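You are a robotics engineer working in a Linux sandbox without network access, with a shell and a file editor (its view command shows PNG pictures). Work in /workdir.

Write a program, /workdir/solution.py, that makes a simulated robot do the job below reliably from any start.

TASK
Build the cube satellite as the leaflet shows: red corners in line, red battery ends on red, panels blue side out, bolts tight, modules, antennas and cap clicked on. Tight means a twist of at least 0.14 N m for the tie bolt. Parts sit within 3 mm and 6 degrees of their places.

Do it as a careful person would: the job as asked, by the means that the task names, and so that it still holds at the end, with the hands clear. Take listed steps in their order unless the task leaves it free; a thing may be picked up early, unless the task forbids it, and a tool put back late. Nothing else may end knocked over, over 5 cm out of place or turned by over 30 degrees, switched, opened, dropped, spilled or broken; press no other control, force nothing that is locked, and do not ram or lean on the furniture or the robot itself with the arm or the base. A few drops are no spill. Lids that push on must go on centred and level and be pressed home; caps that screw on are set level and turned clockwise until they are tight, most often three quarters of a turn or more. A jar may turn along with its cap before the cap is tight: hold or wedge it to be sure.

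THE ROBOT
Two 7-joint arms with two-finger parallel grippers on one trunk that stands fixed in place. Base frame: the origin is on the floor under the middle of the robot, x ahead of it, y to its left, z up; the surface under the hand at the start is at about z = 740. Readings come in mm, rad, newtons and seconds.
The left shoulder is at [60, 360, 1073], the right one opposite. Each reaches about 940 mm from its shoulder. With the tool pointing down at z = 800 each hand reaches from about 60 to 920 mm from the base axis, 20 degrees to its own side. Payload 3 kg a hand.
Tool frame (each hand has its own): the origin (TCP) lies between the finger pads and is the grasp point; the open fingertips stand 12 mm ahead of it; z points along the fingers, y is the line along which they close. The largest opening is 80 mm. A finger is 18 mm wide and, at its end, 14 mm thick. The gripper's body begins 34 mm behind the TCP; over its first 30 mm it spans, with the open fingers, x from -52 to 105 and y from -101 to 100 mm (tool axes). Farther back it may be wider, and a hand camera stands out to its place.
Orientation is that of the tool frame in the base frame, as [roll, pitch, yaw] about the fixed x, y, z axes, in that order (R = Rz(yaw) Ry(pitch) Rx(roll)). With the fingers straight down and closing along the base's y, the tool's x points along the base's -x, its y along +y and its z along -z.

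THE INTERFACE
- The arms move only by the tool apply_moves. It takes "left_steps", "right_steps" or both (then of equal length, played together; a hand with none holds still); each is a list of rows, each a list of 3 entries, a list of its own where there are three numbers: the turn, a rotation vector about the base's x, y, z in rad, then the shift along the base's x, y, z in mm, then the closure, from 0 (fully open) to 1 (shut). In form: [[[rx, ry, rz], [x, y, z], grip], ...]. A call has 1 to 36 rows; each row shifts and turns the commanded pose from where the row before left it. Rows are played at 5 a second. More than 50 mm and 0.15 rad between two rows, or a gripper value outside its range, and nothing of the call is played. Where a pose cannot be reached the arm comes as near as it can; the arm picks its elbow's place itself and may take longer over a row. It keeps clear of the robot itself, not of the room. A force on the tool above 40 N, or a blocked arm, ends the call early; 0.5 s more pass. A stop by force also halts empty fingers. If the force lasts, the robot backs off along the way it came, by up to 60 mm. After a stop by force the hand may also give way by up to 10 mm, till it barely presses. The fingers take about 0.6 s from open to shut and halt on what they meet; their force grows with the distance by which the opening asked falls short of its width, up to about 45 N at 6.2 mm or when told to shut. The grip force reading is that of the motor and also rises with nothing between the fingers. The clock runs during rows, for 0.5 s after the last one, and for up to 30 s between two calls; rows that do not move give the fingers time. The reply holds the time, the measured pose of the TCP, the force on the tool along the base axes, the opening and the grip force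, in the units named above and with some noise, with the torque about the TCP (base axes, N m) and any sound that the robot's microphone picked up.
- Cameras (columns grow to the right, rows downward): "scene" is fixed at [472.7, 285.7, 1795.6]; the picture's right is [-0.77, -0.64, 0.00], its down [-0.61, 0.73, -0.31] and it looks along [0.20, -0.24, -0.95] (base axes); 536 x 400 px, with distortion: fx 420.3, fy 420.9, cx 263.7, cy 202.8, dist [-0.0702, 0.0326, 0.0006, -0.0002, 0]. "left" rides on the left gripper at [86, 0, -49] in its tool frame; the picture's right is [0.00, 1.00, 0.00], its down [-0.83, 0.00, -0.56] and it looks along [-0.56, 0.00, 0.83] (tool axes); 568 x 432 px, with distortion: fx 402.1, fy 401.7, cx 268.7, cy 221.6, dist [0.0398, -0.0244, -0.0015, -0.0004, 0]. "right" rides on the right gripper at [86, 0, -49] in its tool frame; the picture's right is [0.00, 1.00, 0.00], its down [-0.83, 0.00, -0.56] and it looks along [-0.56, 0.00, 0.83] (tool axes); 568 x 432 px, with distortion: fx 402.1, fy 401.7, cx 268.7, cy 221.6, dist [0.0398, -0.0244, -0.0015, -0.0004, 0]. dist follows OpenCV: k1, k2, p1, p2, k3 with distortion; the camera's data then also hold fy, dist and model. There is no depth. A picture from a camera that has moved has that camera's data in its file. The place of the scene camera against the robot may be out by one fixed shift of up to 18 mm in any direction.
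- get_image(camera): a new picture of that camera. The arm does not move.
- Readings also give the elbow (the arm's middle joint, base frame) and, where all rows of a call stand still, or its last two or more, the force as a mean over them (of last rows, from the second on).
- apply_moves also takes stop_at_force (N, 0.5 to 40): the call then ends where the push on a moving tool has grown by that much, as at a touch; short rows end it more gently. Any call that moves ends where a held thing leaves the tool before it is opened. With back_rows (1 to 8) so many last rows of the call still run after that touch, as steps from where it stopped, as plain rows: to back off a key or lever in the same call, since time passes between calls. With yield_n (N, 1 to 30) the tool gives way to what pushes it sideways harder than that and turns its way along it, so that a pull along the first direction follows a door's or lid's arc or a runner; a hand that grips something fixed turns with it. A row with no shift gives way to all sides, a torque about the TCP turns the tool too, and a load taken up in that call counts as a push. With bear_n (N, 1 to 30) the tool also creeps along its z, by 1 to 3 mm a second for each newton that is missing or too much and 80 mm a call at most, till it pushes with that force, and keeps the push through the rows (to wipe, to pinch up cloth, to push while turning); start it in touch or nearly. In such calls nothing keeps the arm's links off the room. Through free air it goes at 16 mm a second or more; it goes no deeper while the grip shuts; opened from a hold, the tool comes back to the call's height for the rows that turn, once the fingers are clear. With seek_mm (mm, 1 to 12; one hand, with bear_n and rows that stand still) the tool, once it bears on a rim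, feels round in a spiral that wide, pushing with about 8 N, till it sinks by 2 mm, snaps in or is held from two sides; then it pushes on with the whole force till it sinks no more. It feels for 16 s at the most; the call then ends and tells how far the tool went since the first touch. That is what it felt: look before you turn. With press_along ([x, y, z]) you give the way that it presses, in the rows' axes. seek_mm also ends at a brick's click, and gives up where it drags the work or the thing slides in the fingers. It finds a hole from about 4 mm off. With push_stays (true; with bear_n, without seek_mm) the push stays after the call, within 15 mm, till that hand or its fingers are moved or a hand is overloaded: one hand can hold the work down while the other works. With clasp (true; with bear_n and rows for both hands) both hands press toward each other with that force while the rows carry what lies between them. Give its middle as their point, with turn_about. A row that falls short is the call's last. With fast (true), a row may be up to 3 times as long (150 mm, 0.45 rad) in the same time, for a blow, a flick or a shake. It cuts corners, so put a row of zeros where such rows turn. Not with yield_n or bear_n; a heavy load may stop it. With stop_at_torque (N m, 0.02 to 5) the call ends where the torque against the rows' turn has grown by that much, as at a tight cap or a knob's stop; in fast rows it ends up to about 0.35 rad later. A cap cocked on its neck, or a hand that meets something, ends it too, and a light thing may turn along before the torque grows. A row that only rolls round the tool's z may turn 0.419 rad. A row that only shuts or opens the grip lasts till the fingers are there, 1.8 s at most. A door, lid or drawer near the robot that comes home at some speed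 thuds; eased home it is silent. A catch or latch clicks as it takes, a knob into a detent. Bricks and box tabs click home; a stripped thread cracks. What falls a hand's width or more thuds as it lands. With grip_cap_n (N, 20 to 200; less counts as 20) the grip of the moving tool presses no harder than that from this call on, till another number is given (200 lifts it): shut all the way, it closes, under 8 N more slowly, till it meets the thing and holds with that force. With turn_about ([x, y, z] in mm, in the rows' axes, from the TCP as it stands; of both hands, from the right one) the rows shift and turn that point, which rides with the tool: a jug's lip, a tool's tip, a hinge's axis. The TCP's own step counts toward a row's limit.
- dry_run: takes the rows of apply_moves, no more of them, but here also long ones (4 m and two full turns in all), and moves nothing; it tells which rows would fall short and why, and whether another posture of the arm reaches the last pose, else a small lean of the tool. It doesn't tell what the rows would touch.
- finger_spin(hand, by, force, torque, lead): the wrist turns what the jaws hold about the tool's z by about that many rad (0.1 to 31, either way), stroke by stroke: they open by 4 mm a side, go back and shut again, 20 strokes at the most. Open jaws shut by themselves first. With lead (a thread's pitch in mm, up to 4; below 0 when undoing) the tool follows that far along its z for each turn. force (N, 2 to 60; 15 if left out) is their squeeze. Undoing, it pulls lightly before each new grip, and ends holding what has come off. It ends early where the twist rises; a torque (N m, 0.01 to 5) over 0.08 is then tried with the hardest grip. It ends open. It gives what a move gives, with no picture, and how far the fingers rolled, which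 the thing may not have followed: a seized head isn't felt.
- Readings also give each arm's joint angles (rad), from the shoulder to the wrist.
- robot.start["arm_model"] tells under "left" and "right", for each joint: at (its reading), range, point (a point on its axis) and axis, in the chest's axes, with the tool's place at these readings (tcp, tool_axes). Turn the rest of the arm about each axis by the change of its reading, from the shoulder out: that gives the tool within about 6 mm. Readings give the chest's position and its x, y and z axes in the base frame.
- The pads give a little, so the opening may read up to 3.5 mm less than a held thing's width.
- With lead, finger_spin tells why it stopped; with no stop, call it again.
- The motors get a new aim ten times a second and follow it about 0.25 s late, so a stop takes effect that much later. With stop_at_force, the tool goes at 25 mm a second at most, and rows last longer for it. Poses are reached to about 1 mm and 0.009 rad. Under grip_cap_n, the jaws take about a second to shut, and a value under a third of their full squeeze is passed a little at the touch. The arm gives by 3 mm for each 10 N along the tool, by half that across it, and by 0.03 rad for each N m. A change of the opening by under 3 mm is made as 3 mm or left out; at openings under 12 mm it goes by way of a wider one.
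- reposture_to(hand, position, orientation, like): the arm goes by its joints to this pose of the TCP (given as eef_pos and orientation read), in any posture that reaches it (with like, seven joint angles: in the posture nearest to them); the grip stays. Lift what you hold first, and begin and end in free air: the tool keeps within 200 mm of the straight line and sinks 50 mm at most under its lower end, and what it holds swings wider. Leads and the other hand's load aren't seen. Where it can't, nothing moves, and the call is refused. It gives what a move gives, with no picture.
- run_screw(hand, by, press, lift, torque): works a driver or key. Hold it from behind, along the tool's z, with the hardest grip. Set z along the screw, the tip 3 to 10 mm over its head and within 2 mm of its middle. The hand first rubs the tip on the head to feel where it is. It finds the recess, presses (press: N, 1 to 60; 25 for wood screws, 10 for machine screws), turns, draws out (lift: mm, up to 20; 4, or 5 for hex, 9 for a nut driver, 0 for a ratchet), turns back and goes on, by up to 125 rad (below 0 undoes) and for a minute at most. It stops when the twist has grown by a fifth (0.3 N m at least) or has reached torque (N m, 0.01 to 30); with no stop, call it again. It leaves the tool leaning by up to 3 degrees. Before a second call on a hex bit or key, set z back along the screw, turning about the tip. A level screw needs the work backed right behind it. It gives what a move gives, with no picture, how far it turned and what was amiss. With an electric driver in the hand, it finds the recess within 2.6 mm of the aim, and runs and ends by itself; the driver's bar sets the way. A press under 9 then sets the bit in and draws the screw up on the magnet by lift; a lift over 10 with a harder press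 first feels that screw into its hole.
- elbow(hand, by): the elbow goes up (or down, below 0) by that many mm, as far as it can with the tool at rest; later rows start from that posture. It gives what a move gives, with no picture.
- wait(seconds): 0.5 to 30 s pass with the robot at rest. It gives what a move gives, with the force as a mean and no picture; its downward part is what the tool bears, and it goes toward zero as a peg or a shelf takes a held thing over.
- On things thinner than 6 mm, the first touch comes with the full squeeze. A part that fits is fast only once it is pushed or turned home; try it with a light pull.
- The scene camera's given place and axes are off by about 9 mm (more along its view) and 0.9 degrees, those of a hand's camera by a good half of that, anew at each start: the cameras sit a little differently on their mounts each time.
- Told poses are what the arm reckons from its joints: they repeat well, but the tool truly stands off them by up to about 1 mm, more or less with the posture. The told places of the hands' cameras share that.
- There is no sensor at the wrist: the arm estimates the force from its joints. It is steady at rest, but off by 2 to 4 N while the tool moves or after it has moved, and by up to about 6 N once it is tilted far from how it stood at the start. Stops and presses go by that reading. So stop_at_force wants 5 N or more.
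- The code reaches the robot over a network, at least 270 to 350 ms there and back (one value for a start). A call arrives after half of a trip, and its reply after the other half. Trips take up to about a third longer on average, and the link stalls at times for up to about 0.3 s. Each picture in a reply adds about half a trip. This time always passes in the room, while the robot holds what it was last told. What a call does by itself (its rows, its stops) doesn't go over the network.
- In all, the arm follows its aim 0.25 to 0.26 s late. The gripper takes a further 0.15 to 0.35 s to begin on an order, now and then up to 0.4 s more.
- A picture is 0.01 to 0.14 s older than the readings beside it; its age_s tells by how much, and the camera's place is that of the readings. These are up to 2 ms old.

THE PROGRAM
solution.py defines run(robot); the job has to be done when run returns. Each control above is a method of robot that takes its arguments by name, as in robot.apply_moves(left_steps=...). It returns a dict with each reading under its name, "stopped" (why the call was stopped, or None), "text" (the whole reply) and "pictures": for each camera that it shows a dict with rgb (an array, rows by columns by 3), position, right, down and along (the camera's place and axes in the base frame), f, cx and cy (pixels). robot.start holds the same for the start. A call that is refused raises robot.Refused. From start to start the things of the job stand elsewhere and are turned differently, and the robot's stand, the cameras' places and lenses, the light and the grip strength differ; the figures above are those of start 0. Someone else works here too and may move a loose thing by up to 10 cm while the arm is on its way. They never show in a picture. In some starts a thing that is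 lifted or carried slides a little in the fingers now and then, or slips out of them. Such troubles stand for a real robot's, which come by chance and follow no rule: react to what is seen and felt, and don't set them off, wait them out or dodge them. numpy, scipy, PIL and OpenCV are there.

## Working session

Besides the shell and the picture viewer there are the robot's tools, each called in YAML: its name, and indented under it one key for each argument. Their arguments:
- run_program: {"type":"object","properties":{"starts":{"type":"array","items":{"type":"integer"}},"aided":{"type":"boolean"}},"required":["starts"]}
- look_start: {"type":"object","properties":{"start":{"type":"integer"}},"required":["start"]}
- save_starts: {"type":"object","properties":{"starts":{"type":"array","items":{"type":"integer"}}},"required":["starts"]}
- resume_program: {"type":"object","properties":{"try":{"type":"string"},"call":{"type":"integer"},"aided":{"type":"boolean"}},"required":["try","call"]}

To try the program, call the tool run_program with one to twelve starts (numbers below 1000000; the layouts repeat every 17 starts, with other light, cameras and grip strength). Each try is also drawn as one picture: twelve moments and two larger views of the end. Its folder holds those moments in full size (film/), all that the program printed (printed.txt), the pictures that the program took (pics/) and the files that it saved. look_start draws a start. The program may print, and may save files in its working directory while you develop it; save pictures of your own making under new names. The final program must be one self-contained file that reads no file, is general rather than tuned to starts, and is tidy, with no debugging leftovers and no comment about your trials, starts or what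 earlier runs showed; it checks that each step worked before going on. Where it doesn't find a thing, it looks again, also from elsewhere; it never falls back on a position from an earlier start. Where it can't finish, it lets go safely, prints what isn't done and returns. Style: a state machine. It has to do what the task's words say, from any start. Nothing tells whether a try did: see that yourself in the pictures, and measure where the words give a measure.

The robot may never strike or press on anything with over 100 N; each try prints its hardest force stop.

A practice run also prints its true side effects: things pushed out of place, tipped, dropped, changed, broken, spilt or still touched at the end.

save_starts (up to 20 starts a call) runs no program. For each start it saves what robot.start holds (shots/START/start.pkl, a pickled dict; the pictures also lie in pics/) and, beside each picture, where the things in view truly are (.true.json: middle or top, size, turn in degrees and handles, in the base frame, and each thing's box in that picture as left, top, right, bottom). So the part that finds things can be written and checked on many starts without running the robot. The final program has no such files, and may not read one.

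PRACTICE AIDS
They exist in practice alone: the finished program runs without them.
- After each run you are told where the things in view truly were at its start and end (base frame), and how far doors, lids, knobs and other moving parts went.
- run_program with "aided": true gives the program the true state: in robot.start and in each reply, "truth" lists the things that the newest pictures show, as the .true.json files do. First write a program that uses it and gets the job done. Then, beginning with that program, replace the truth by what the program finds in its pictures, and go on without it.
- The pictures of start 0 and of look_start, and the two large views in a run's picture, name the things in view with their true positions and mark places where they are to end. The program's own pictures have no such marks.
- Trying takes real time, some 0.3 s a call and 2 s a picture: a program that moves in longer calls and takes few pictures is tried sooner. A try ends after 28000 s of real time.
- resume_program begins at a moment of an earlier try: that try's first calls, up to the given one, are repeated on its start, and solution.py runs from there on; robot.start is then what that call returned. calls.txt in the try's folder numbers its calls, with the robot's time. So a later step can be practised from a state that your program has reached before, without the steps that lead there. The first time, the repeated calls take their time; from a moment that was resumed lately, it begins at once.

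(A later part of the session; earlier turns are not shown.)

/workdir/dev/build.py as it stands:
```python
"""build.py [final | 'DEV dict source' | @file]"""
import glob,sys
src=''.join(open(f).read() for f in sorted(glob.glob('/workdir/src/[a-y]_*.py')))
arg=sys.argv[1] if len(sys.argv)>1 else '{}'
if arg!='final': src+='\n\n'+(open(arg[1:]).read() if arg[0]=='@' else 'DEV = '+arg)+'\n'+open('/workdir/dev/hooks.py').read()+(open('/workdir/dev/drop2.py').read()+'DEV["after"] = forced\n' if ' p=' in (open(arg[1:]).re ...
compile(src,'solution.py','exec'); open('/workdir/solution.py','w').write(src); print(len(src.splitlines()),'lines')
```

```bash
cd /workdir; cat src/a_geometry.py src/c_vision.py
```

```text
"""Builds the cube satellite of the leaflet with two arms and their cameras.

Every thing is a shape of boxes and cylinders. The shapes are fitted to the
pictures, on the table and in the fingers, and grips and ways are planned
against them. The state machine at the end takes each part through
find, pick, carry, set, secure and check. Lengths are in mm.
"""
import contextlib
import functools
import itertools
import re
from collections import Counter, namedtuple

import cv2
import numpy as np
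from numpy.linalg import inv, norm
from scipy.ndimage import maximum_filter1d
from scipy.optimize import least_squares
from scipy.spatial.transform import Rotation

# ---------------------------------------------------------------- geometry

X, Y, UP = np.eye(3)
TABLE = 740.0


def turn(vector):
    return Rotation.from_rotvec(vector).as_matrix()


def turn_of(matrix):
    return Rotation.from_matrix(matrix).as_rotvec()


def pose(point=(0, 0, 0), axes=np.eye(3)):
    result = np.eye(4)
    result[:3, :3], result[:3, 3] = axes, point
    return result


def at(x=0.0, y=0.0, z=0.0, yaw=0.0, pitch=0.0, roll=0.0):
    """A pose from a place and three angles in degrees."""
    angles = Rotation.from_euler('xyz', (roll, pitch, yaw), degrees=True)
    return pose((x, y, z), angles.as_matrix())


def tool(x=0.0, y=0.0, z=0.0, yaw=0.0, lean=0.0):
    """Fingers down. Yaw 0 has the camera behind; a lean raises the camera."""
    return at(x, y, z, yaw, 180 + lean)


def shifted(where, by):
    result = np.array(where)
    result[..., :3, 3] += by
    return result


def placed(where, points):
    return np.asarray(points) @ where[:3, :3].T + where[:3, 3]


def unit(vectors):
    return vectors / (norm(vectors, axis=-1, keepdims=True) + 1e-9)


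def nudged(where, twist, frame):
    """The pose after a small shift and turn given in another frame."""
    return frame @ pose(twist[:3], turn(twist[3:])) @ inv(frame) @ where


def apart(a, b):
    """Distance and angle in degrees between two poses."""
    return (norm(a[:3, 3] - b[:3, 3]),
            np.degrees(norm(turn_of(a[:3, :3].T @ b[:3, :3]))))


def halfway(a, b):
    return pose((a[:3, 3] + b[:3, 3]) / 2, a[:3, :3] @ turn(turn_of(a[:3, :3].T @ b[:3, :3]) / 2))


def tilt_of(where):
    return np.degrees(np.arccos(np.clip(where[..., 2, 2], -1, 1)))


def yaw_of(where):
    return np.degrees(np.arctan2(where[1, 0], where[0, 0]))


# ------------------------------------------------------------------ vision

MOUNT = pose((86, 0, -49), np.array([[0, 1, 0], [-0.8269, 0, -0.5624], [-0.5624, 0, 0.8269]]).T)
Fit = namedtuple('Fit', 'pose edges colour count')

# How freely a fit may shift (mm) and turn (rad) a thing along its frame's axes.
STANDING = (20, 20, 0.05, 0.001, 0.001, 0.5)
CLOSE_UP = (20, 20, 1.3, 0.002, 0.002, 0.5)
UNCALIBRATED = (20, 20, 6, 0.015, 0.015, 0.5)
LOOSE = (20, 20, 10, 0.2, 0.2, 0.5)
LEANING = (2, 2, 0.2, 0.05, 0.05, 0.04)
SETTLED = (2, 2, 1.5, 0.03, 0.03, 0.03)
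FIXED = (1.2, 1.2, 0.5, 0.002, 0.002, 0.003)
GRIPPED = (0.5, 0.1, 0.5, 0.012, 0.012, 0.01)
SLID = (5, 0.1, 6, 0.012, 0.12, 0.02)
PADS = (2, 2, 2, 0.005, 0.005, 0.005), (1, 1, 1, 0.005, 0.005, 0.005)


def merit(fit):
    return (fit.edges + 0.5 * fit.colour) * min(1, fit.count / 24)


def is_sure(fit, shape):
    return merit(fit) >= shape.sure and fit.edges > 0.55 and fit.count > 0.15 * len(shape.edge)


def confirms(fit, shape, expected, within=3.5):
    """Whether a fit is good enough; less will do where it lies just as expected."""
    miss = norm(placed(fit.pose, shape.centre) - placed(expected, shape.centre))
    return is_sure(fit, shape) or (merit(fit) > 0.7 and fit.edges > 0.45 and miss < within)


@functools.lru_cache(maxsize=None)
def fingers(gap):
    """Both fingers at this opening, in the tool's frame."""
    steps = ((14, (-5, 12)), (16.4, (-9, -5)), (20, (-15, -9)), (26, (-34, -15)))
    return Body([box(8.75, (side * gap / 2, side * (gap / 2 + thickness)), z)
                 for side in (1, -1) for thickness, z in steps])


def ramp(values, middle, width):
    return np.clip((values - middle) / width + 0.5, 0, 1)


class Picture:
    """A hand camera's picture without distortion and colour cast."""

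    def __init__(self, raw, hand, mount, gain, gap=None):
        self.raw, self.mount, self.gap = raw, mount, gap
        self.focal = np.array([raw['f'], raw.get('fy', raw['f'])])
        self.centre = np.array([raw['cx'], raw['cy']])
        self.size = np.array(raw['rgb'].shape[1::-1])
        lens = np.diag([*self.focal, 1])
        lens[:2, 2] = self.centre
        maps = cv2.initUndistortRectifyMap(lens, np.array(raw.get('dist', np.zeros(5)), float), None,
                                           lens, tuple(map(int, self.size)), cv2.CV_32FC1)
        self.valid = ((maps[0] > 3) & (maps[0] < self.size[0] - 4)
                      & (maps[1] > 3) & (maps[1] < self.size[1] - 4))
        rgb = cv2.remap(np.float32(raw['rgb']), *maps, cv2.INTER_CUBIC, borderMode=cv2.BORDER_REPLICATE)
        rgb = np.maximum(rgb, 0) * np.float32(gain)
        self.rgb = cv2.GaussianBlur(rgb / max(60, float(np.median(rgb[::8, ::8]))), (0, 0), 0.6)
        self.maps = {}
        self.taken_from(hand)

    def taken_from(self, hand):
        self.hand, self.camera = hand, hand @ self.mount
        self.eye, self.axes = self.camera[:3, 3], self.camera[:3, :3]
        self.hiders = [] if self.gap is None else [(fingers(round(self.gap) + 6), hand, 2)]

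    def project(self, points):
        local = (points - self.eye) @ self.axes
        depth = np.maximum(local[..., 2:], 1)
        return local[..., :2] / depth * self.focal + self.centre, depth[..., 0]

    def ray(self, pixel):
        return self.axes @ np.append((pixel - self.centre) / self.focal, 1)

    def sample(self, image, pixels):
        """The nearest values of an image, 0 outside the picture."""
        u = np.clip(pixels[..., 0] + 0.5, 0, self.size[0] - 1).astype(int)
        v = np.clip(pixels[..., 1] + 0.5, 0, self.size[1] - 1).astype(int)
        return image[v, u] * self.valid[v, u]

    def sees(self, points, scene):
        """Which points lie in the picture with nothing of the scene before them."""
        shown = self.sample(self.valid, self.project(points)[0])
        for body, where, grow in self.hiders + [(*s, -0.15) for s in scene]:
            back = inv(where)
            eye, rays = placed(back, self.eye), (points - self.eye) @ where[:3, :3]
            test = shown & (norm(np.cross(unit(rays), body.centre - eye), axis=1) < body.radius + 4)
            if test.any():
                reach = 1 - 0.8 / norm(rays[test], axis=1)
                shown[test] = body.first_hit(eye, rays[test], grow) > reach
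        return shown

    def hsv(self):
        return cv2.split(cv2.cvtColor(self.rgb, cv2.COLOR_RGB2HSV))

    def colour(self, name):
        """How much each pixel is of that colour, from 0 to 1."""
        if name not in self.maps:
            hue, saturation, value = self.hsv
            if name == 'dark':
                self.maps[name] = 1 - ramp(value, 0.62, 0.2)
            elif name == 'even':
                root = cv2.GaussianBlur(np.sqrt(self.rgb), (0, 0), 1.2)
                slope = np.hypot(cv2.Sobel(root, -1, 1, 0), cv2.Sobel(root, -1, 0, 1)).max(2) / 8
                self.maps[name] = 1 - ramp(slope, 2.5 * np.median(slope) + 0.002, 0.001)
            elif name == 'plain':
                self.maps[name] = 1 - ramp(saturation, 0.33, 0.15) * ramp(value, 0.3, 0.1)
            else:
                middle, width, least = HUES[name]
                least *= 1 - 0.45 * ramp(value, 1.45, 0.5)  # Glare bleaches a colour.
                self.maps[name] = (ramp(saturation, least, 0.15) * ramp(value, 0.12, 0.08)
                                   * (1 - ramp(abs((hue - middle + 180) % 360 - 180), width, 6)))
                if name == 'navy':
                    self.maps[name] = np.maximum(self.maps[name], self.colour('dark'))
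        return self.maps[name]

    def flow(self, blur):
        """The smoothed direction of the edges, as the cosine and sine of twice their angle."""
        if blur not in self.maps:
            root = np.sqrt(self.rgb)
            gx, gy = cv2.Sobel(root, -1, 1, 0, scale=1 / 8), cv2.Sobel(root, -1, 0, 1, scale=1 / 8)
            xx, yy, xy = (cv2.transform(m, np.ones((1, 3))) for m in (gx * gx, gy * gy, gx * gy))
            weight = max(1, 0.6 * blur) / (xx + yy + 0.03 ** 2)
            self.maps[blur] = [cv2.GaussianBlur(m * weight, (0, 0), blur) for m in (yy - xx, -2 * xy)]
        return self.maps[blur]

    def patches(self, colour, split):
        """Yields middle and area in pixels of each patch of a colour; with split also of its halves."""
        mask = np.uint8(self.colour(colour) > 0.5)
        if colour in ('dark', 'even'):
            mask = cv2.morphologyEx(mask, cv2.MORPH_OPEN, np.ones((7, 7), np.uint8))
        else:
            mask = cv2.morphologyEx(mask, cv2.MORPH_CLOSE, np.ones((7, 7), np.uint8))
        count, labels, stats, middles = cv2.connectedComponentsWithStats(mask)
        for label in range(1, count):
            yield middles[label], stats[label, cv2.CC_STAT_AREA]
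            if split and stats[label, cv2.CC_STAT_AREA] > 400:
                pixels = np.argwhere(labels == label)[:, ::-1]
                offsets = pixels - middles[label]
                for axis, side in itertools.product(np.linalg.eigh(offsets.T @ offsets)[1].T, (1, -1)):
                    half = pixels[side * offsets @ axis > 0]
                    yield half.mean(0), len(half)


class Edges:
    """The picture's edges that lie across a shape's visible edge points."""

    def __init__(self, picture, shape, where, scene, reach):
        points, along = shape.outline(where, picture.eye)
        shown = picture.sees(points, [(shape, where)] + scene)
        self.points, along = points[shown], along[shown]
        pixels, depth = picture.project(self.points)
        tangent = unit(picture.project(self.points + 0.2 * along)[0] - pixels)
        normal = tangent[:, ::-1] * (-1, 1)
        # Pixels along the normal for each mm that a point moves.
        self.gain = np.c_[normal * picture.focal, -(normal * (pixels - picture.centre)).sum(1)]
        self.gain = self.gain / depth[:, None] @ picture.axes.T
        steps = np.arange(-reach - 1, reach + 1.1, 0.5)
        self.strength = self.offset = np.zeros((len(pixels), len(steps) - 4))
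        if not len(pixels):
            return
        profile = 0
        for side in (-1.5, 0, 1.5):
            grid = np.float32((pixels + side * tangent)[:, None] + normal[:, None] * steps[:, None])
            profile += cv2.remap(picture.rgb, grid[..., 0], grid[..., 1], cv2.INTER_CUBIC,
                                 borderMode=cv2.BORDER_REPLICATE) / 3
        slope = norm(profile[:, 2:] - profile[:, :-2], axis=2)
        before, here, after = slope[:, :-2], slope[:, 1:-1], slope[:, 2:]
        contrast = here / (0.4 + profile[:, 2:-2].mean(2))
        self.strength = np.sqrt(contrast) * ((here > before) & (here >= after) & (contrast > 0.03))
        self.offset = steps[2:-2] + 0.25 * (before - after) / np.minimum(before - 2 * here + after, -1e-9)

    def misses(self, shift, width):
        """Distance to the likeliest edge once the points have shifted, and its weight."""
        miss = self.offset - shift[:, None]
        best = (self.strength / (1 + (miss / width) ** 2)).argmax(1)
        rows = np.arange(len(best))
        miss, strength = miss[rows, best], self.strength[rows, best]
        return miss * (strength > 0), np.minimum(strength / 0.3, 1) / (1 + (miss / width) ** 2) ** 2

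    def slopes(self, frame):
        """Pixels for each shift along and turn about the frame's axes."""
        axes = frame[:3, :3]
        return np.c_[self.gain @ axes, np.cross(self.points - frame[:3, 3], self.gain) @ axes]

    def matched(self):
        return ((self.strength > 0) & (abs(self.offset) < 1)).any(1)


def solve(edges, slopes, so_far, freedom, widths):
    """The step that best lays the points on the edges, held back by freedom."""
    stiffness = 4 / np.square(freedom)
    step = np.zeros(len(freedom))
    for width in widths:
        matrix, vector = np.diag(stiffness), -stiffness * (so_far + step)
        for some, slope in zip(edges, slopes):
            miss, weight = some.misses(slope @ step, width)
            matrix += slope.T * weight @ slope
            vector += slope.T @ (weight * miss)
        step += np.linalg.solve(matrix, vector)
    return step


def judge(pictures, shape, where, scene):
    """How well the edges and the colours of a shape at this pose show in the pictures."""
    matched, shares = [], {}
    points, normals = placed(where, shape.face), shape.normal @ where[:3, :3].T
    for picture in pictures:
        matched.extend(Edges(picture, shape, where, scene, 2).matched())
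        shown = (unit(picture.eye - points) * normals).sum(1) > 0.2
        shown[shown] = picture.sees(points[shown], [(shape, where)] + scene)
        pixels = picture.project(points)[0]
        for name in set(shape.face_colour[shown]):
            shares.setdefault(name, []).extend(
                picture.sample(picture.colour(name), pixels[shown & (shape.face_colour == name)]))
    shares = [np.mean(values) for values in shares.values() if len(values) >= 4]
    return Fit(where, np.mean(matched or [0]), np.mean(shares or [0.5]), len(matched))


def refine(pictures, shape, where, scene, freedom, frame=None, reaches=(7, 4, 2), prior=None):
    """Fits a shape to the edges near a pose. The freedom counts from prior, in frame."""
    prior = where if prior is None else prior
    frame = pose(prior[:3, 3]) if frame is None else frame
    local = inv(frame) @ where @ inv(prior) @ frame
    twist = np.r_[local[:3, 3], turn_of(local[:3, :3])]
    for reach in reaches:
        edges = [Edges(picture, shape, where, scene, reach) for picture in pictures]
        pivot = shifted(frame, frame[:3, :3] @ twist[:3])
        twist += solve(edges, [some.slopes(pivot) for some in edges], twist, freedom,
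                       np.geomspace(0.7 * reach, max(0.7, 0.25 * reach), 4))
        where = nudged(prior, twist, frame)
    return judge(pictures, shape, where, scene)


def rough_scores(picture, shape, poses, blur):
    """A quick measure of agreement for many poses at once."""
    local = np.float32(inv(picture.camera) @ poses)
    axes, origin = local[:, :3, :3].transpose(0, 2, 1), local[:, None, :3, 3]
    eye = -(axes @ origin.transpose(0, 2, 1))[..., 0]

    def facing(points, normals):
        return eye @ normals.T > (points * normals).sum(1)

    def flatten(points):
        return points[..., :2] / np.maximum(points[..., 2:], 1)

    some = np.linspace(0, len(shape.edge) - 1, min(len(shape.edge), 220)).astype(int)
    points, along = np.float32(shape.edge[some]) @ axes + origin, np.float32(shape.along[some]) @ axes
    rounded = shape.side[some] != 0
    points[:, rounded] += shape.side[some][rounded, None] * unit(
        np.cross(along[:, rounded], points[:, rounded]))
    shown = facing(shape.edge[some], shape.flanks[0][some]) | facing(shape.edge[some], shape.flanks[1][some])
    flat = flatten(points)
    du, dv = (along[..., k] - flat[..., k] * along[..., 2] for k in (0, 1))
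    cosine, sine = (picture.sample(m, flat * picture.focal + picture.centre) for m in picture.flow(blur))
    agreement = (cosine * (du * du - dv * dv) + sine * 2 * du * dv) / (du * du + dv * dv + 1e-6)
    score = (agreement * shown).sum(1) / (shown.sum(1) + 1)
    names = set(shape.face_colour)
    for name in names:
        some = np.flatnonzero(shape.face_colour == name)
        some = some[np.linspace(0, len(some) - 1, min(len(some), 50)).astype(int)]
        pixels = flatten(np.float32(shape.face[some]) @ axes + origin) * picture.focal + picture.centre
        shown = facing(shape.face[some], shape.normal[some])
        share = (picture.sample(picture.colour(name), pixels) * shown).sum(1) + 0.5
        score += 0.7 * share / (shown.sum(1) + 1) / len(names)
    return score


def scattered(poses, shape, spread_by, frame, random):
    """Each pose and many at random around it, spread along and about the frame's axes."""
    poses = np.repeat(poses, 40, axis=0)
    twists = random.normal(size=(len(poses), 6)) * spread_by
    twists[::40] = 0
    if frame is None:
        pivots = poses[:, :3, :3] @ shape.centre + poses[:, :3, 3]
    else:
        twists, pivots = twists @ np.kron(np.eye(2), frame[:3, :3].T), frame[:3, 3]
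    turns = turn(twists[:, 3:])
    poses[:, :3, :3] = turns @ poses[:, :3, :3]
    poses[:, :3, 3] = (turns @ (poses[:, :3, 3] - pivots)[..., None])[..., 0] + pivots + twists[:, :3]
    return poses


def best_guesses(pictures, shape, poses, spread_by, frame=None):
    """Scatters poses around the best ones, ever closer, and returns a few different ones."""
    random = np.random.default_rng(0)
    probes = shape.edge[::len(shape.edge) // 8]
    for blur, count, scale in ((5, 12, 1), (5, 8, 0.6), (2, 8, 0.35), (2, 6, 0.2), (1, 3, 0)):
        scores = sum(rough_scores(picture, shape, poses, blur) for picture in pictures)
        marks = probes @ poses[:, :3, :3].transpose(0, 2, 1) + poses[:, None, :3, 3]
        best = []
        while len(best) < count and np.isfinite(scores).any():
            index = scores.argmax()
            best.append(poses[index])
            scores[norm(marks - marks[index], axis=2).mean(1) < 0.02 * blur * shape.radius + 1] = -np.inf
        poses = scattered(best, shape, np.multiply(spread_by, scale), frame, random)
    return best


def track(pictures, shape, where, scene, freedom, frame=None):
    """The best fit of a shape that is known to be near a pose."""
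    spread_by = np.minimum(freedom, (4, 4, 4, 0.12, 0.12, 0.08))
    guesses = [where] + best_guesses(pictures, shape, np.array([where] * 6), spread_by, frame)
    return max((refine(pictures, shape, guess, scene, freedom, frame, (4, 2, 2), where)
                for guess in guesses), key=merit)


def in_fingers(pictures, shape, expected, scene):
    """The pose of a held thing. It may have slid between the pads or, if it is long, swung about their line.

    Both show in the edges that run along that line, so these count most. A plate held by its faces shows neither.
    """
    hand = pictures[0].hand
    closing = unit(hand[:3, 1] * (1, 1, 0))
    frame = pose(hand[:3, 3], np.transpose([np.cross(closing, UP), closing, UP]))

    def rated(where, doubt):
        where = refine(pictures, shape, where, scene, GRIPPED, frame, (4, 2, 2)).pose
        edges = [Edges(picture, shape, where, scene, 2) for picture in pictures]
        weights = np.concatenate([some.misses(np.zeros(len(some.points)), 1)[1] for some in edges])
        telling = abs(unit(np.vstack([some.gain for some in edges])) @ closing) < 0.7
        means = [(weights[group].sum() + 8) / (group.sum() + 16) for group in (telling, ~telling)]
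        return 0.7 * means[0] + 0.3 * means[1] - doubt, where

    if np.ptp(placed(expected, shape.skin) @ closing) < 8:
        return rated(expected, 0)[1]
    swings = np.arange(-7.5, 8, 1.5) if hand[2, 3] - shape.lowest(expected) > 50 else [0]
    best = 0.3, expected
    for slide in (0, -2, -4, -6, -8, 2):
        if not slide or best[0] < 0.72:
            starts = [(nudged(expected, np.array([0, 0, slide, 0, np.radians(swing), 0]), frame),
                       0.015 * abs(swing) + 0.15 * bool(slide)) for swing in swings]
            best = max(best, *(rated(*start) for start in starts), key=lambda rating: rating[0])
    if best[0] < 0.55:
        far_off = rated(track(pictures, shape, expected, scene, SLID, frame).pose, 0.2)
        best = max(best, far_off, key=lambda rating: rating[0])
    return best[1]


def search(pictures, shape, rests, scene, freedom=STANDING, levels=(TABLE,), split=False):
    """Fits of a shape to each fitting patch of its key colour, the best first.

    rests are the poses in which it may lie on one of the levels, but for place and yaw.
    With split it is also found where it touches something of the same colour.
    """
    fits, tried = [], []
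    spread_by = np.minimum(freedom, [0.07 * shape.radius + 1.5] * 2 + [3, 0.15, 0.15, 0.09])
    yaws = np.array([at(yaw=yaw) for yaw in range(0, 360, 10)])
    for picture in pictures:
        for pixel, area in picture.patches(shape.key, split):
            ray, poses = picture.ray(pixel), []
            for rest, anchor, level in itertools.product(rests, shape.anchors, levels):
                depth = (level + placed(rest, anchor)[2] - picture.eye[2]) / min(ray[2], -1e-3)
                if 40 < depth < 700 and 0.2 < area * depth ** 2 / picture.focal.prod() / shape.area < 3:
                    spot = picture.eye + depth * ray
                    turned = yaws @ rest
                    turned[:, :3, 3] = spot - turned[:, :3, :3] @ anchor
                    poses.extend(turned)
            if not poses or any(norm(spot - other) < 8 for other in tried):
                continue
            tried.append(spot)
            fit = max((refine(pictures, shape, guess, scene, freedom)
                       for guess in best_guesses(pictures, shape, np.array(poses), spread_by)), key=merit)
            if fit.edges > 0.35 and fit.count > 0.1 * len(shape.edge):
                fits.append(max(fit, track(pictures, shape, fit.pose, scene, freedom), key=merit))
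    return sorted(fits, key=merit, reverse=True)


def right_way_up(pictures, shape, fit, scene):
    """The fit or its twin upside down, whichever has more speaking for it."""
    flipped = fit.pose @ pose(shape.centre) @ at(pitch=180) @ pose(-shape.centre)
    twin = refine(pictures, shape, flipped, scene, SETTLED, reaches=(4, 2))
    return max(fit, twin, key=lambda fit: (fit.edges - 0.5) * fit.count / len(shape.edge) + fit.colour)


def calibrate(sightings, jig):
    """The camera's true mount and the jig's pose.

    A sighting is a shape, its pose before the camera, and the hand's pose; None for what rides on the hand.
    """
    def unpack(x):
        return MOUNT @ pose(x[:3], turn(x[3:6] / 500)), jig @ at(*x[6:])

    def misses(x):
        mount, where = unpack(x)
        result = [x / (10, 10, 10, 10, 10, 10, 99, 99, 0.3, 99)]
        for shape, seen, hand in sightings:
            expected = inv(mount) if hand is None else inv(hand @ mount) @ where
            a, b = placed(seen, shape.marks), placed(expected, shape.marks)
            result.append((unit(a) - unit(b)).ravel() * (1500 if hand is None else 600))
        return np.concatenate(result)

    return unpack(least_squares(misses, np.zeros(10), loss='soft_l1').x)
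```

```bash
cd /workdir; cat dev/mock.py | head -40; sed -n 1,30p dev/mc.py; (timeout 280 python3 dev/mc2.py panel 14 5 > tmp/a.txt 2>&1 &) ; timeout 280 python3 dev/mc2.py panel 14 6 out > tmp/b.txt 2>&1; cat tmp/a.txt tmp/b.txt | cut -c1-220
```

```text
"""mock.py layout [slip] [seed] [only]: kinematic stand-in for the robot"""
import os; os.environ['OMP_NUM_THREADS']=os.environ['OPENBLAS_NUM_THREADS']='1'
exec(open('/workdir/dev/t.py').read()); cv2.setNumThreads(1)
RGB=dict(grey=(150,150,155),red=(190,40,45),dark=(40,40,45),yellow=(205,165,25),green=(35,120,70),blue=(35,80,180),orange=(220,95,30),purple=(105,55,160),teal=(30,140,145),brass=(170,140,70),gold=(170,150,90),slot=(80,80,85),plain=(60,60,65),hollow=(110,25,30),thread=(200,200,200))
def render(scene,cam,f=402.,size=(568,432),c=(268.7,221.6)):
    u,v=np.meshgrid(np.arange(size[0],dtype='f4'),np.arange(size[1],dtype='f4'))
    rays=np.dstack([(u-c[0])/f,(v-c[1])/f,np.ones_like(u)])@np.float32(cam[:3,:3].T); eye=cam[:3,3]
    depth=(TABLE-eye[2])/np.minimum(rays[...,2],-1e-3); img=np.empty(u.shape+(3,),'f4'); img[:]=(150,143,133)
    light=unit(np.array([.35,.5,.8])); cs=np.array(list(itertools.product((-1,1),repeat=3)))
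    for body,T in scene:
        e=placed(inv(T),eye); L=np.float32(light@T[:3,:3])
        for s in body.solids:
            q=(placed(T,s.middle+cs*s.half)-eye)@cam[:3,:3]
            if q[:,2].max()<5: continue
            p=q[:,:2]/np.maximum(q[:,2:],5)*f+c; lo=np.clip(p.min(0),0,size).astype(int); hi=np.clip(p.max(0)+2,0,size).astype(int)
            if (hi<=lo).any(): continue
            sl=np.s_[lo[1]:hi[1],lo[0]:hi[0]]; d=rays[sl]@np.float32(T[:3,:3])+1e-7; o=np.float32(e-s.middle); h=np.float32(s.half)
            m=-o/d; w=h/abs(d); n3=m-w; near=n3.max(2); far=(m+w).min(2); k=n3.argmax(2); sh=-np.sign(np.take_along_axis(d,k[...,None],2)[...,0])*L[k]
            if s.is_round:
                a=d[...,0]**2+d[...,1]**2; b=o[0]*d[...,0]+o[1]*d[...,1]; r=np.sqrt(np.maximum(b*b-a*(o[0]**2+o[1]**2-h[0]**2),0)); t=(-b-r)/a
                side=t>n3[...,2]; near=np.maximum(n3[...,2],t); far=np.minimum((m+w)[...,2],(-b+r)/a)
                sh=np.where(side,((o[0]+t*d[...,0])*L[0]+(o[1]+t*d[...,1])*L[1])/h[0],-np.sign(d[...,2])*L[2])
            hit=(near<far)&(near>0)&(near<depth[sl]+.004); depth[sl][hit]=near[hit]; img[sl][hit]=(.85+.35*sh[hit,None])*RGB[str(s.colour)]
    return np.uint8(np.clip(cv2.GaussianBlur(img,(0,0),.6)+np.random.normal(0,1.5,img.shape),0,255))
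def flat(p,G,s,h):
    if p.name=='panel' and abs(G[1,0])>.9:
        G=pose(axes=turn(np.cross(G[:3,0],Y*np.sign(G[1,0]))))@G; G[1,3]=0; s.gap[h]=1.5
    return G
class Mock:
    class Refused(Exception): pass
    def __init__(s,layout,slip,seed):
        s.rng=rng=np.random.default_rng(seed); s.slip=slip; s.w=w=World(); w.area=0; s.t=0; s.notes=[]
        st=pickle.load(open(f'/workdir/shots/{layout}/start.pkl','rb')); d=json.load(open(f'/workdir/shots/{layout}/pics/000_scene.true.json')); d=d if isinstance(d,list) else d['things']
        w.jig.pose=at(770,100,762)
        for h,p in zip(w.holders,((630,-70),(730,-115),(730,-265),(844,-170))):
            h.pose=at(*p,740)
            for part,slot in zip([q for q in w.parts if q.kind is h.holds],h.slots): part.pose=slot[0].pose@(at(pitch=rng.uniform(-3,3)) if part.name=='panel' else at(pitch=rng.uniform(-1,1),roll=rng.uniform(-1,1)) if part.name!='cell' else at())
        for p in w.parts:
            if p.pose is None and p.name!='cap': t=[t for t in d if t['name'].startswith(p.name[:3])][0]; p.pose=at(*t['centre'][:2],740,t['yaw']+90)
        cap=[p for p in w.parts if p.name=='cap'][0]; cap.pose=at(*[(725,-366),(656,-253),(670,-266),(641,-314),(611,-331),(597,-253),(618,-268),(634,-310),(650,-272),(635,-349),(588,-210),(705,-329),(571,-251),(665,-321),(622,-170),(694,-336),(732,-358)][layout],740)
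"""mc.py kind n [seed]: can the planner recover a part dropped along its way?"""
import os; os.environ['OMP_NUM_THREADS']=os.environ['OPENBLAS_NUM_THREADS']='1'
src=open('/workdir/dev/mock.py').read(); exec(src[:src.index("if __name__")]); P=lambda *a:0; NOW=dict(call=0)
def ps(T): return '(%.0f %.0f %.0f y%.0f t%.0f)' % (*T[:3, 3], yaw_of(T), tilt_of(T))
IDX=dict(cell=1,cell2=2,orange=4,purple=6,cap=16,antenna=17,antenna2=18,yellow=0,green=3,blue=5,top=11,bolt=12)
_m={}
def stage(layout,idx):
    Mock.pic=lambda s,h:dict(rgb=np.ones((2,2,3)))
    m=Mock(layout,0,layout); w=m.w
    for t in w.things: t.seen_at(t.pose)
    w.mark_area()
    for pl in w.places[:idx]:
        p=next(q for q in w.parts if q.kind is pl.kind and not q.place); p.seen_at(pl.pose); p.place=pl
    pl=w.places[idx]; part=next(q for q in w.parts if q.kind is pl.kind and not q.place)
    return w,list(m.arms.values()),part,pl
def dropped(w,part,pl,rng):
    g=w.ground(part); a,b=part.last_seen,pl.pose[:3,3]
    while True:
        p=np.array([630,100,0]); c=(a+(p-a)*rng.uniform(0,1) if rng.random()<.7 else p+(b-p)*rng.uniform(0,.6))+np.r_[rng.normal(0,18,2),0]
        if part.shape.radius>45: c=a+(b-a)*rng.uniform(.2,.8)+np.r_[rng.normal(0,20,2),0]
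        rests=part.kind.rests[1:] if part.name in('antenna','bolt') else part.kind.rests
        R=at(yaw=rng.uniform(0,360))@rests[rng.integers(len(rests))]; R=part.kind.lying(shifted(R,c-placed(R,part.shape.centre)),TABLE)
        d=turn(UP*rng.uniform(0,7))@X
        for k in range(40):
            T=shifted(R,d*k)
            if g.lift(part.shape,T,.3)<.31 and w.is_vacant(part.shape,T,part) and T[0,3]>565: return T
def chain(w,arms,part,pl):
    log=[]; part0=part
    for k in range(6):
        part=part0; mv=Planner(w,arms,part,Counter()).plan(part.pose,[pl]); how=''
ok   9 [623.  70. 741.] up [1. 0. 0.] dir -161 ['final l47>43'] 0s
ok   8 [606. -64. 753.] up [-1.  0.  0.] dir -0 ['final l47>43'] 0s
ok   7 [601. -13. 748.] up [ 0.99 -0.11 -0.08] dir 143 ['aside (640 259 741 y8 t90)', 'final l40>50'] 3s
ok   10 [ 595. -129.  748.] up [ 0.99  0.13 -0.05] dir -158 ['aside (639 -194 741 y22 t90)', 'final l47>43'] 3s
ok   10 [ 628. -160.  741.] up [1. 0. 0.] dir 65 ['aside (566 82 741 y-160 t90)', 'final l47>43'] 2s
ok   7 [622. -92. 753.] up [1. 0. 0.] dir -173 ['final l47>43'] 0s
ok   10 [ 629. -225.  750.] up [ 0.97 -0.    0.22] dir -107 ['holder', 'final l12>12'] 0s
ok   9 [589.  63. 741.] up [-1.  0.  0.] dir -109 ['final l40>50'] 0s
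ok   9 [570.  63. 741.] up [-1.  0.  0.] dir -72 ['final l40>50'] 0s
ok   9 [570. -18. 747.] up [ 0.99 -0.   -0.15] dir 156 ['aside (647 277 741 y21 t90)', 'final l47>43'] 5s
ok   10 [652. -21. 749.] up [-0.99  0.13 -0.09] dir 144 ['final l46>50'] 0s
ok   7 [647.  99. 741.] up [1. 0. 0.] dir 63 ['final l40>50'] 0s
ok   10 [612. -93. 753.] up [1. 0. 0.] dir -141 ['final l47>43'] 0s
ok   7 [629.  66. 741.] up [1. 0. 0.] dir -110 ['final l40>50'] 0s
failed 0 of 14
ok   8 [ 618. -220.  741.] up [1. 0. 0.] dir 63 ['final l40>50'] 0s
ok   10 [ 837. -207.  761.] up [-1.  0.  0.] dir -54 ['aside (654 67 741 y171 t90)', 'final l40>50'] 1s
ok   10 [ 838. -205.  761.] up [-1.  0.  0.] dir 17 ['aside (638 125 741 y-163 t90)', 'final l40>50'] 1s
ok   8 [ 846. -217.  788.] up [-0.17 -0.24  0.96] dir 85 ['other', 'final l51>36'] 1s
ok   10 [ 750. -208.  774.] up [ 0.32  0.95 -0.  ] dir 38 ['drag [-101.   27.]', 'aside (564 101 741 y173 t90)', 'final l47>43'] 3s
ok   8 [ 631. -180.  741.] up [1. 0. 0.] dir -65 ['final l40>50'] 0s
ok   8 [ 676. -236.  744.] up [-1.   -0.05 -0.02] dir 112 ['other', 'other', 'drag [-53.  53.]', 'aside (603 -388 741 y-23 t90)', 'aside (580 276 741 y0 t90)', 'final l47>43'] 15s
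ok   10 [ 706. -227.  781.] up [-0.63  0.36  0.69] dir -50 ['drag [-48.  13.]', 'final l40>50'] 2s
ok   7 [ 671. -103.  750.] up [0.96 0.26 0.  ] dir -178 ['other', 'aside other holder', 'other', 'other', 'drag [-53. -53.]', 'final l47>43'] 6s
ok   9 [ 853. -131.  761.] up [1. 0. 0.] dir -89 ['other', 'drag [ -57. -213.]', 'aside (567 101 741 y-179 t90)', 'final l47>43'] 5s
ok   10 [ 640. -197.  750.] up [-0.98  0.13  0.11] dir 150 ['final l41>43'] 0s
ok   9 [ 838. -107.  761.] up [-1.  0.  0.] dir -147 ['other', 'aside (591 94 741 y-12 t90)', 'final l40>50'] 1s
ok   7 [ 658. -111.  750.] up [0.98 0.   0.2 ] dir 96 ['other', 'aside other holder', 'other', 'other', 'drag [-53. -53.]', 'aside (637 264 741 y6 t90)', 'final l47>43'] 7s
ok   9 [ 836. -136.  761.] up [-1.  0.  0.] dir -171 ['aside (567 93 741 y9 t90)', 'final l40>50'] 1s
failed 0 of 14
```

```bash
cd /workdir; python3 dev/build.py "dict(notight=True, seed=3, p={k: .14 for k in ('yellow deck','green deck','blue deck','top plate','orange module','purple module','cell','panel','bolt','cap','antenna')} | dict(panel=.2))"; tail -3 solution.py
```

```text
2252 lines
    _call(arm, control, **kw)
Arm.call = call
DEV["after"] = forced
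```

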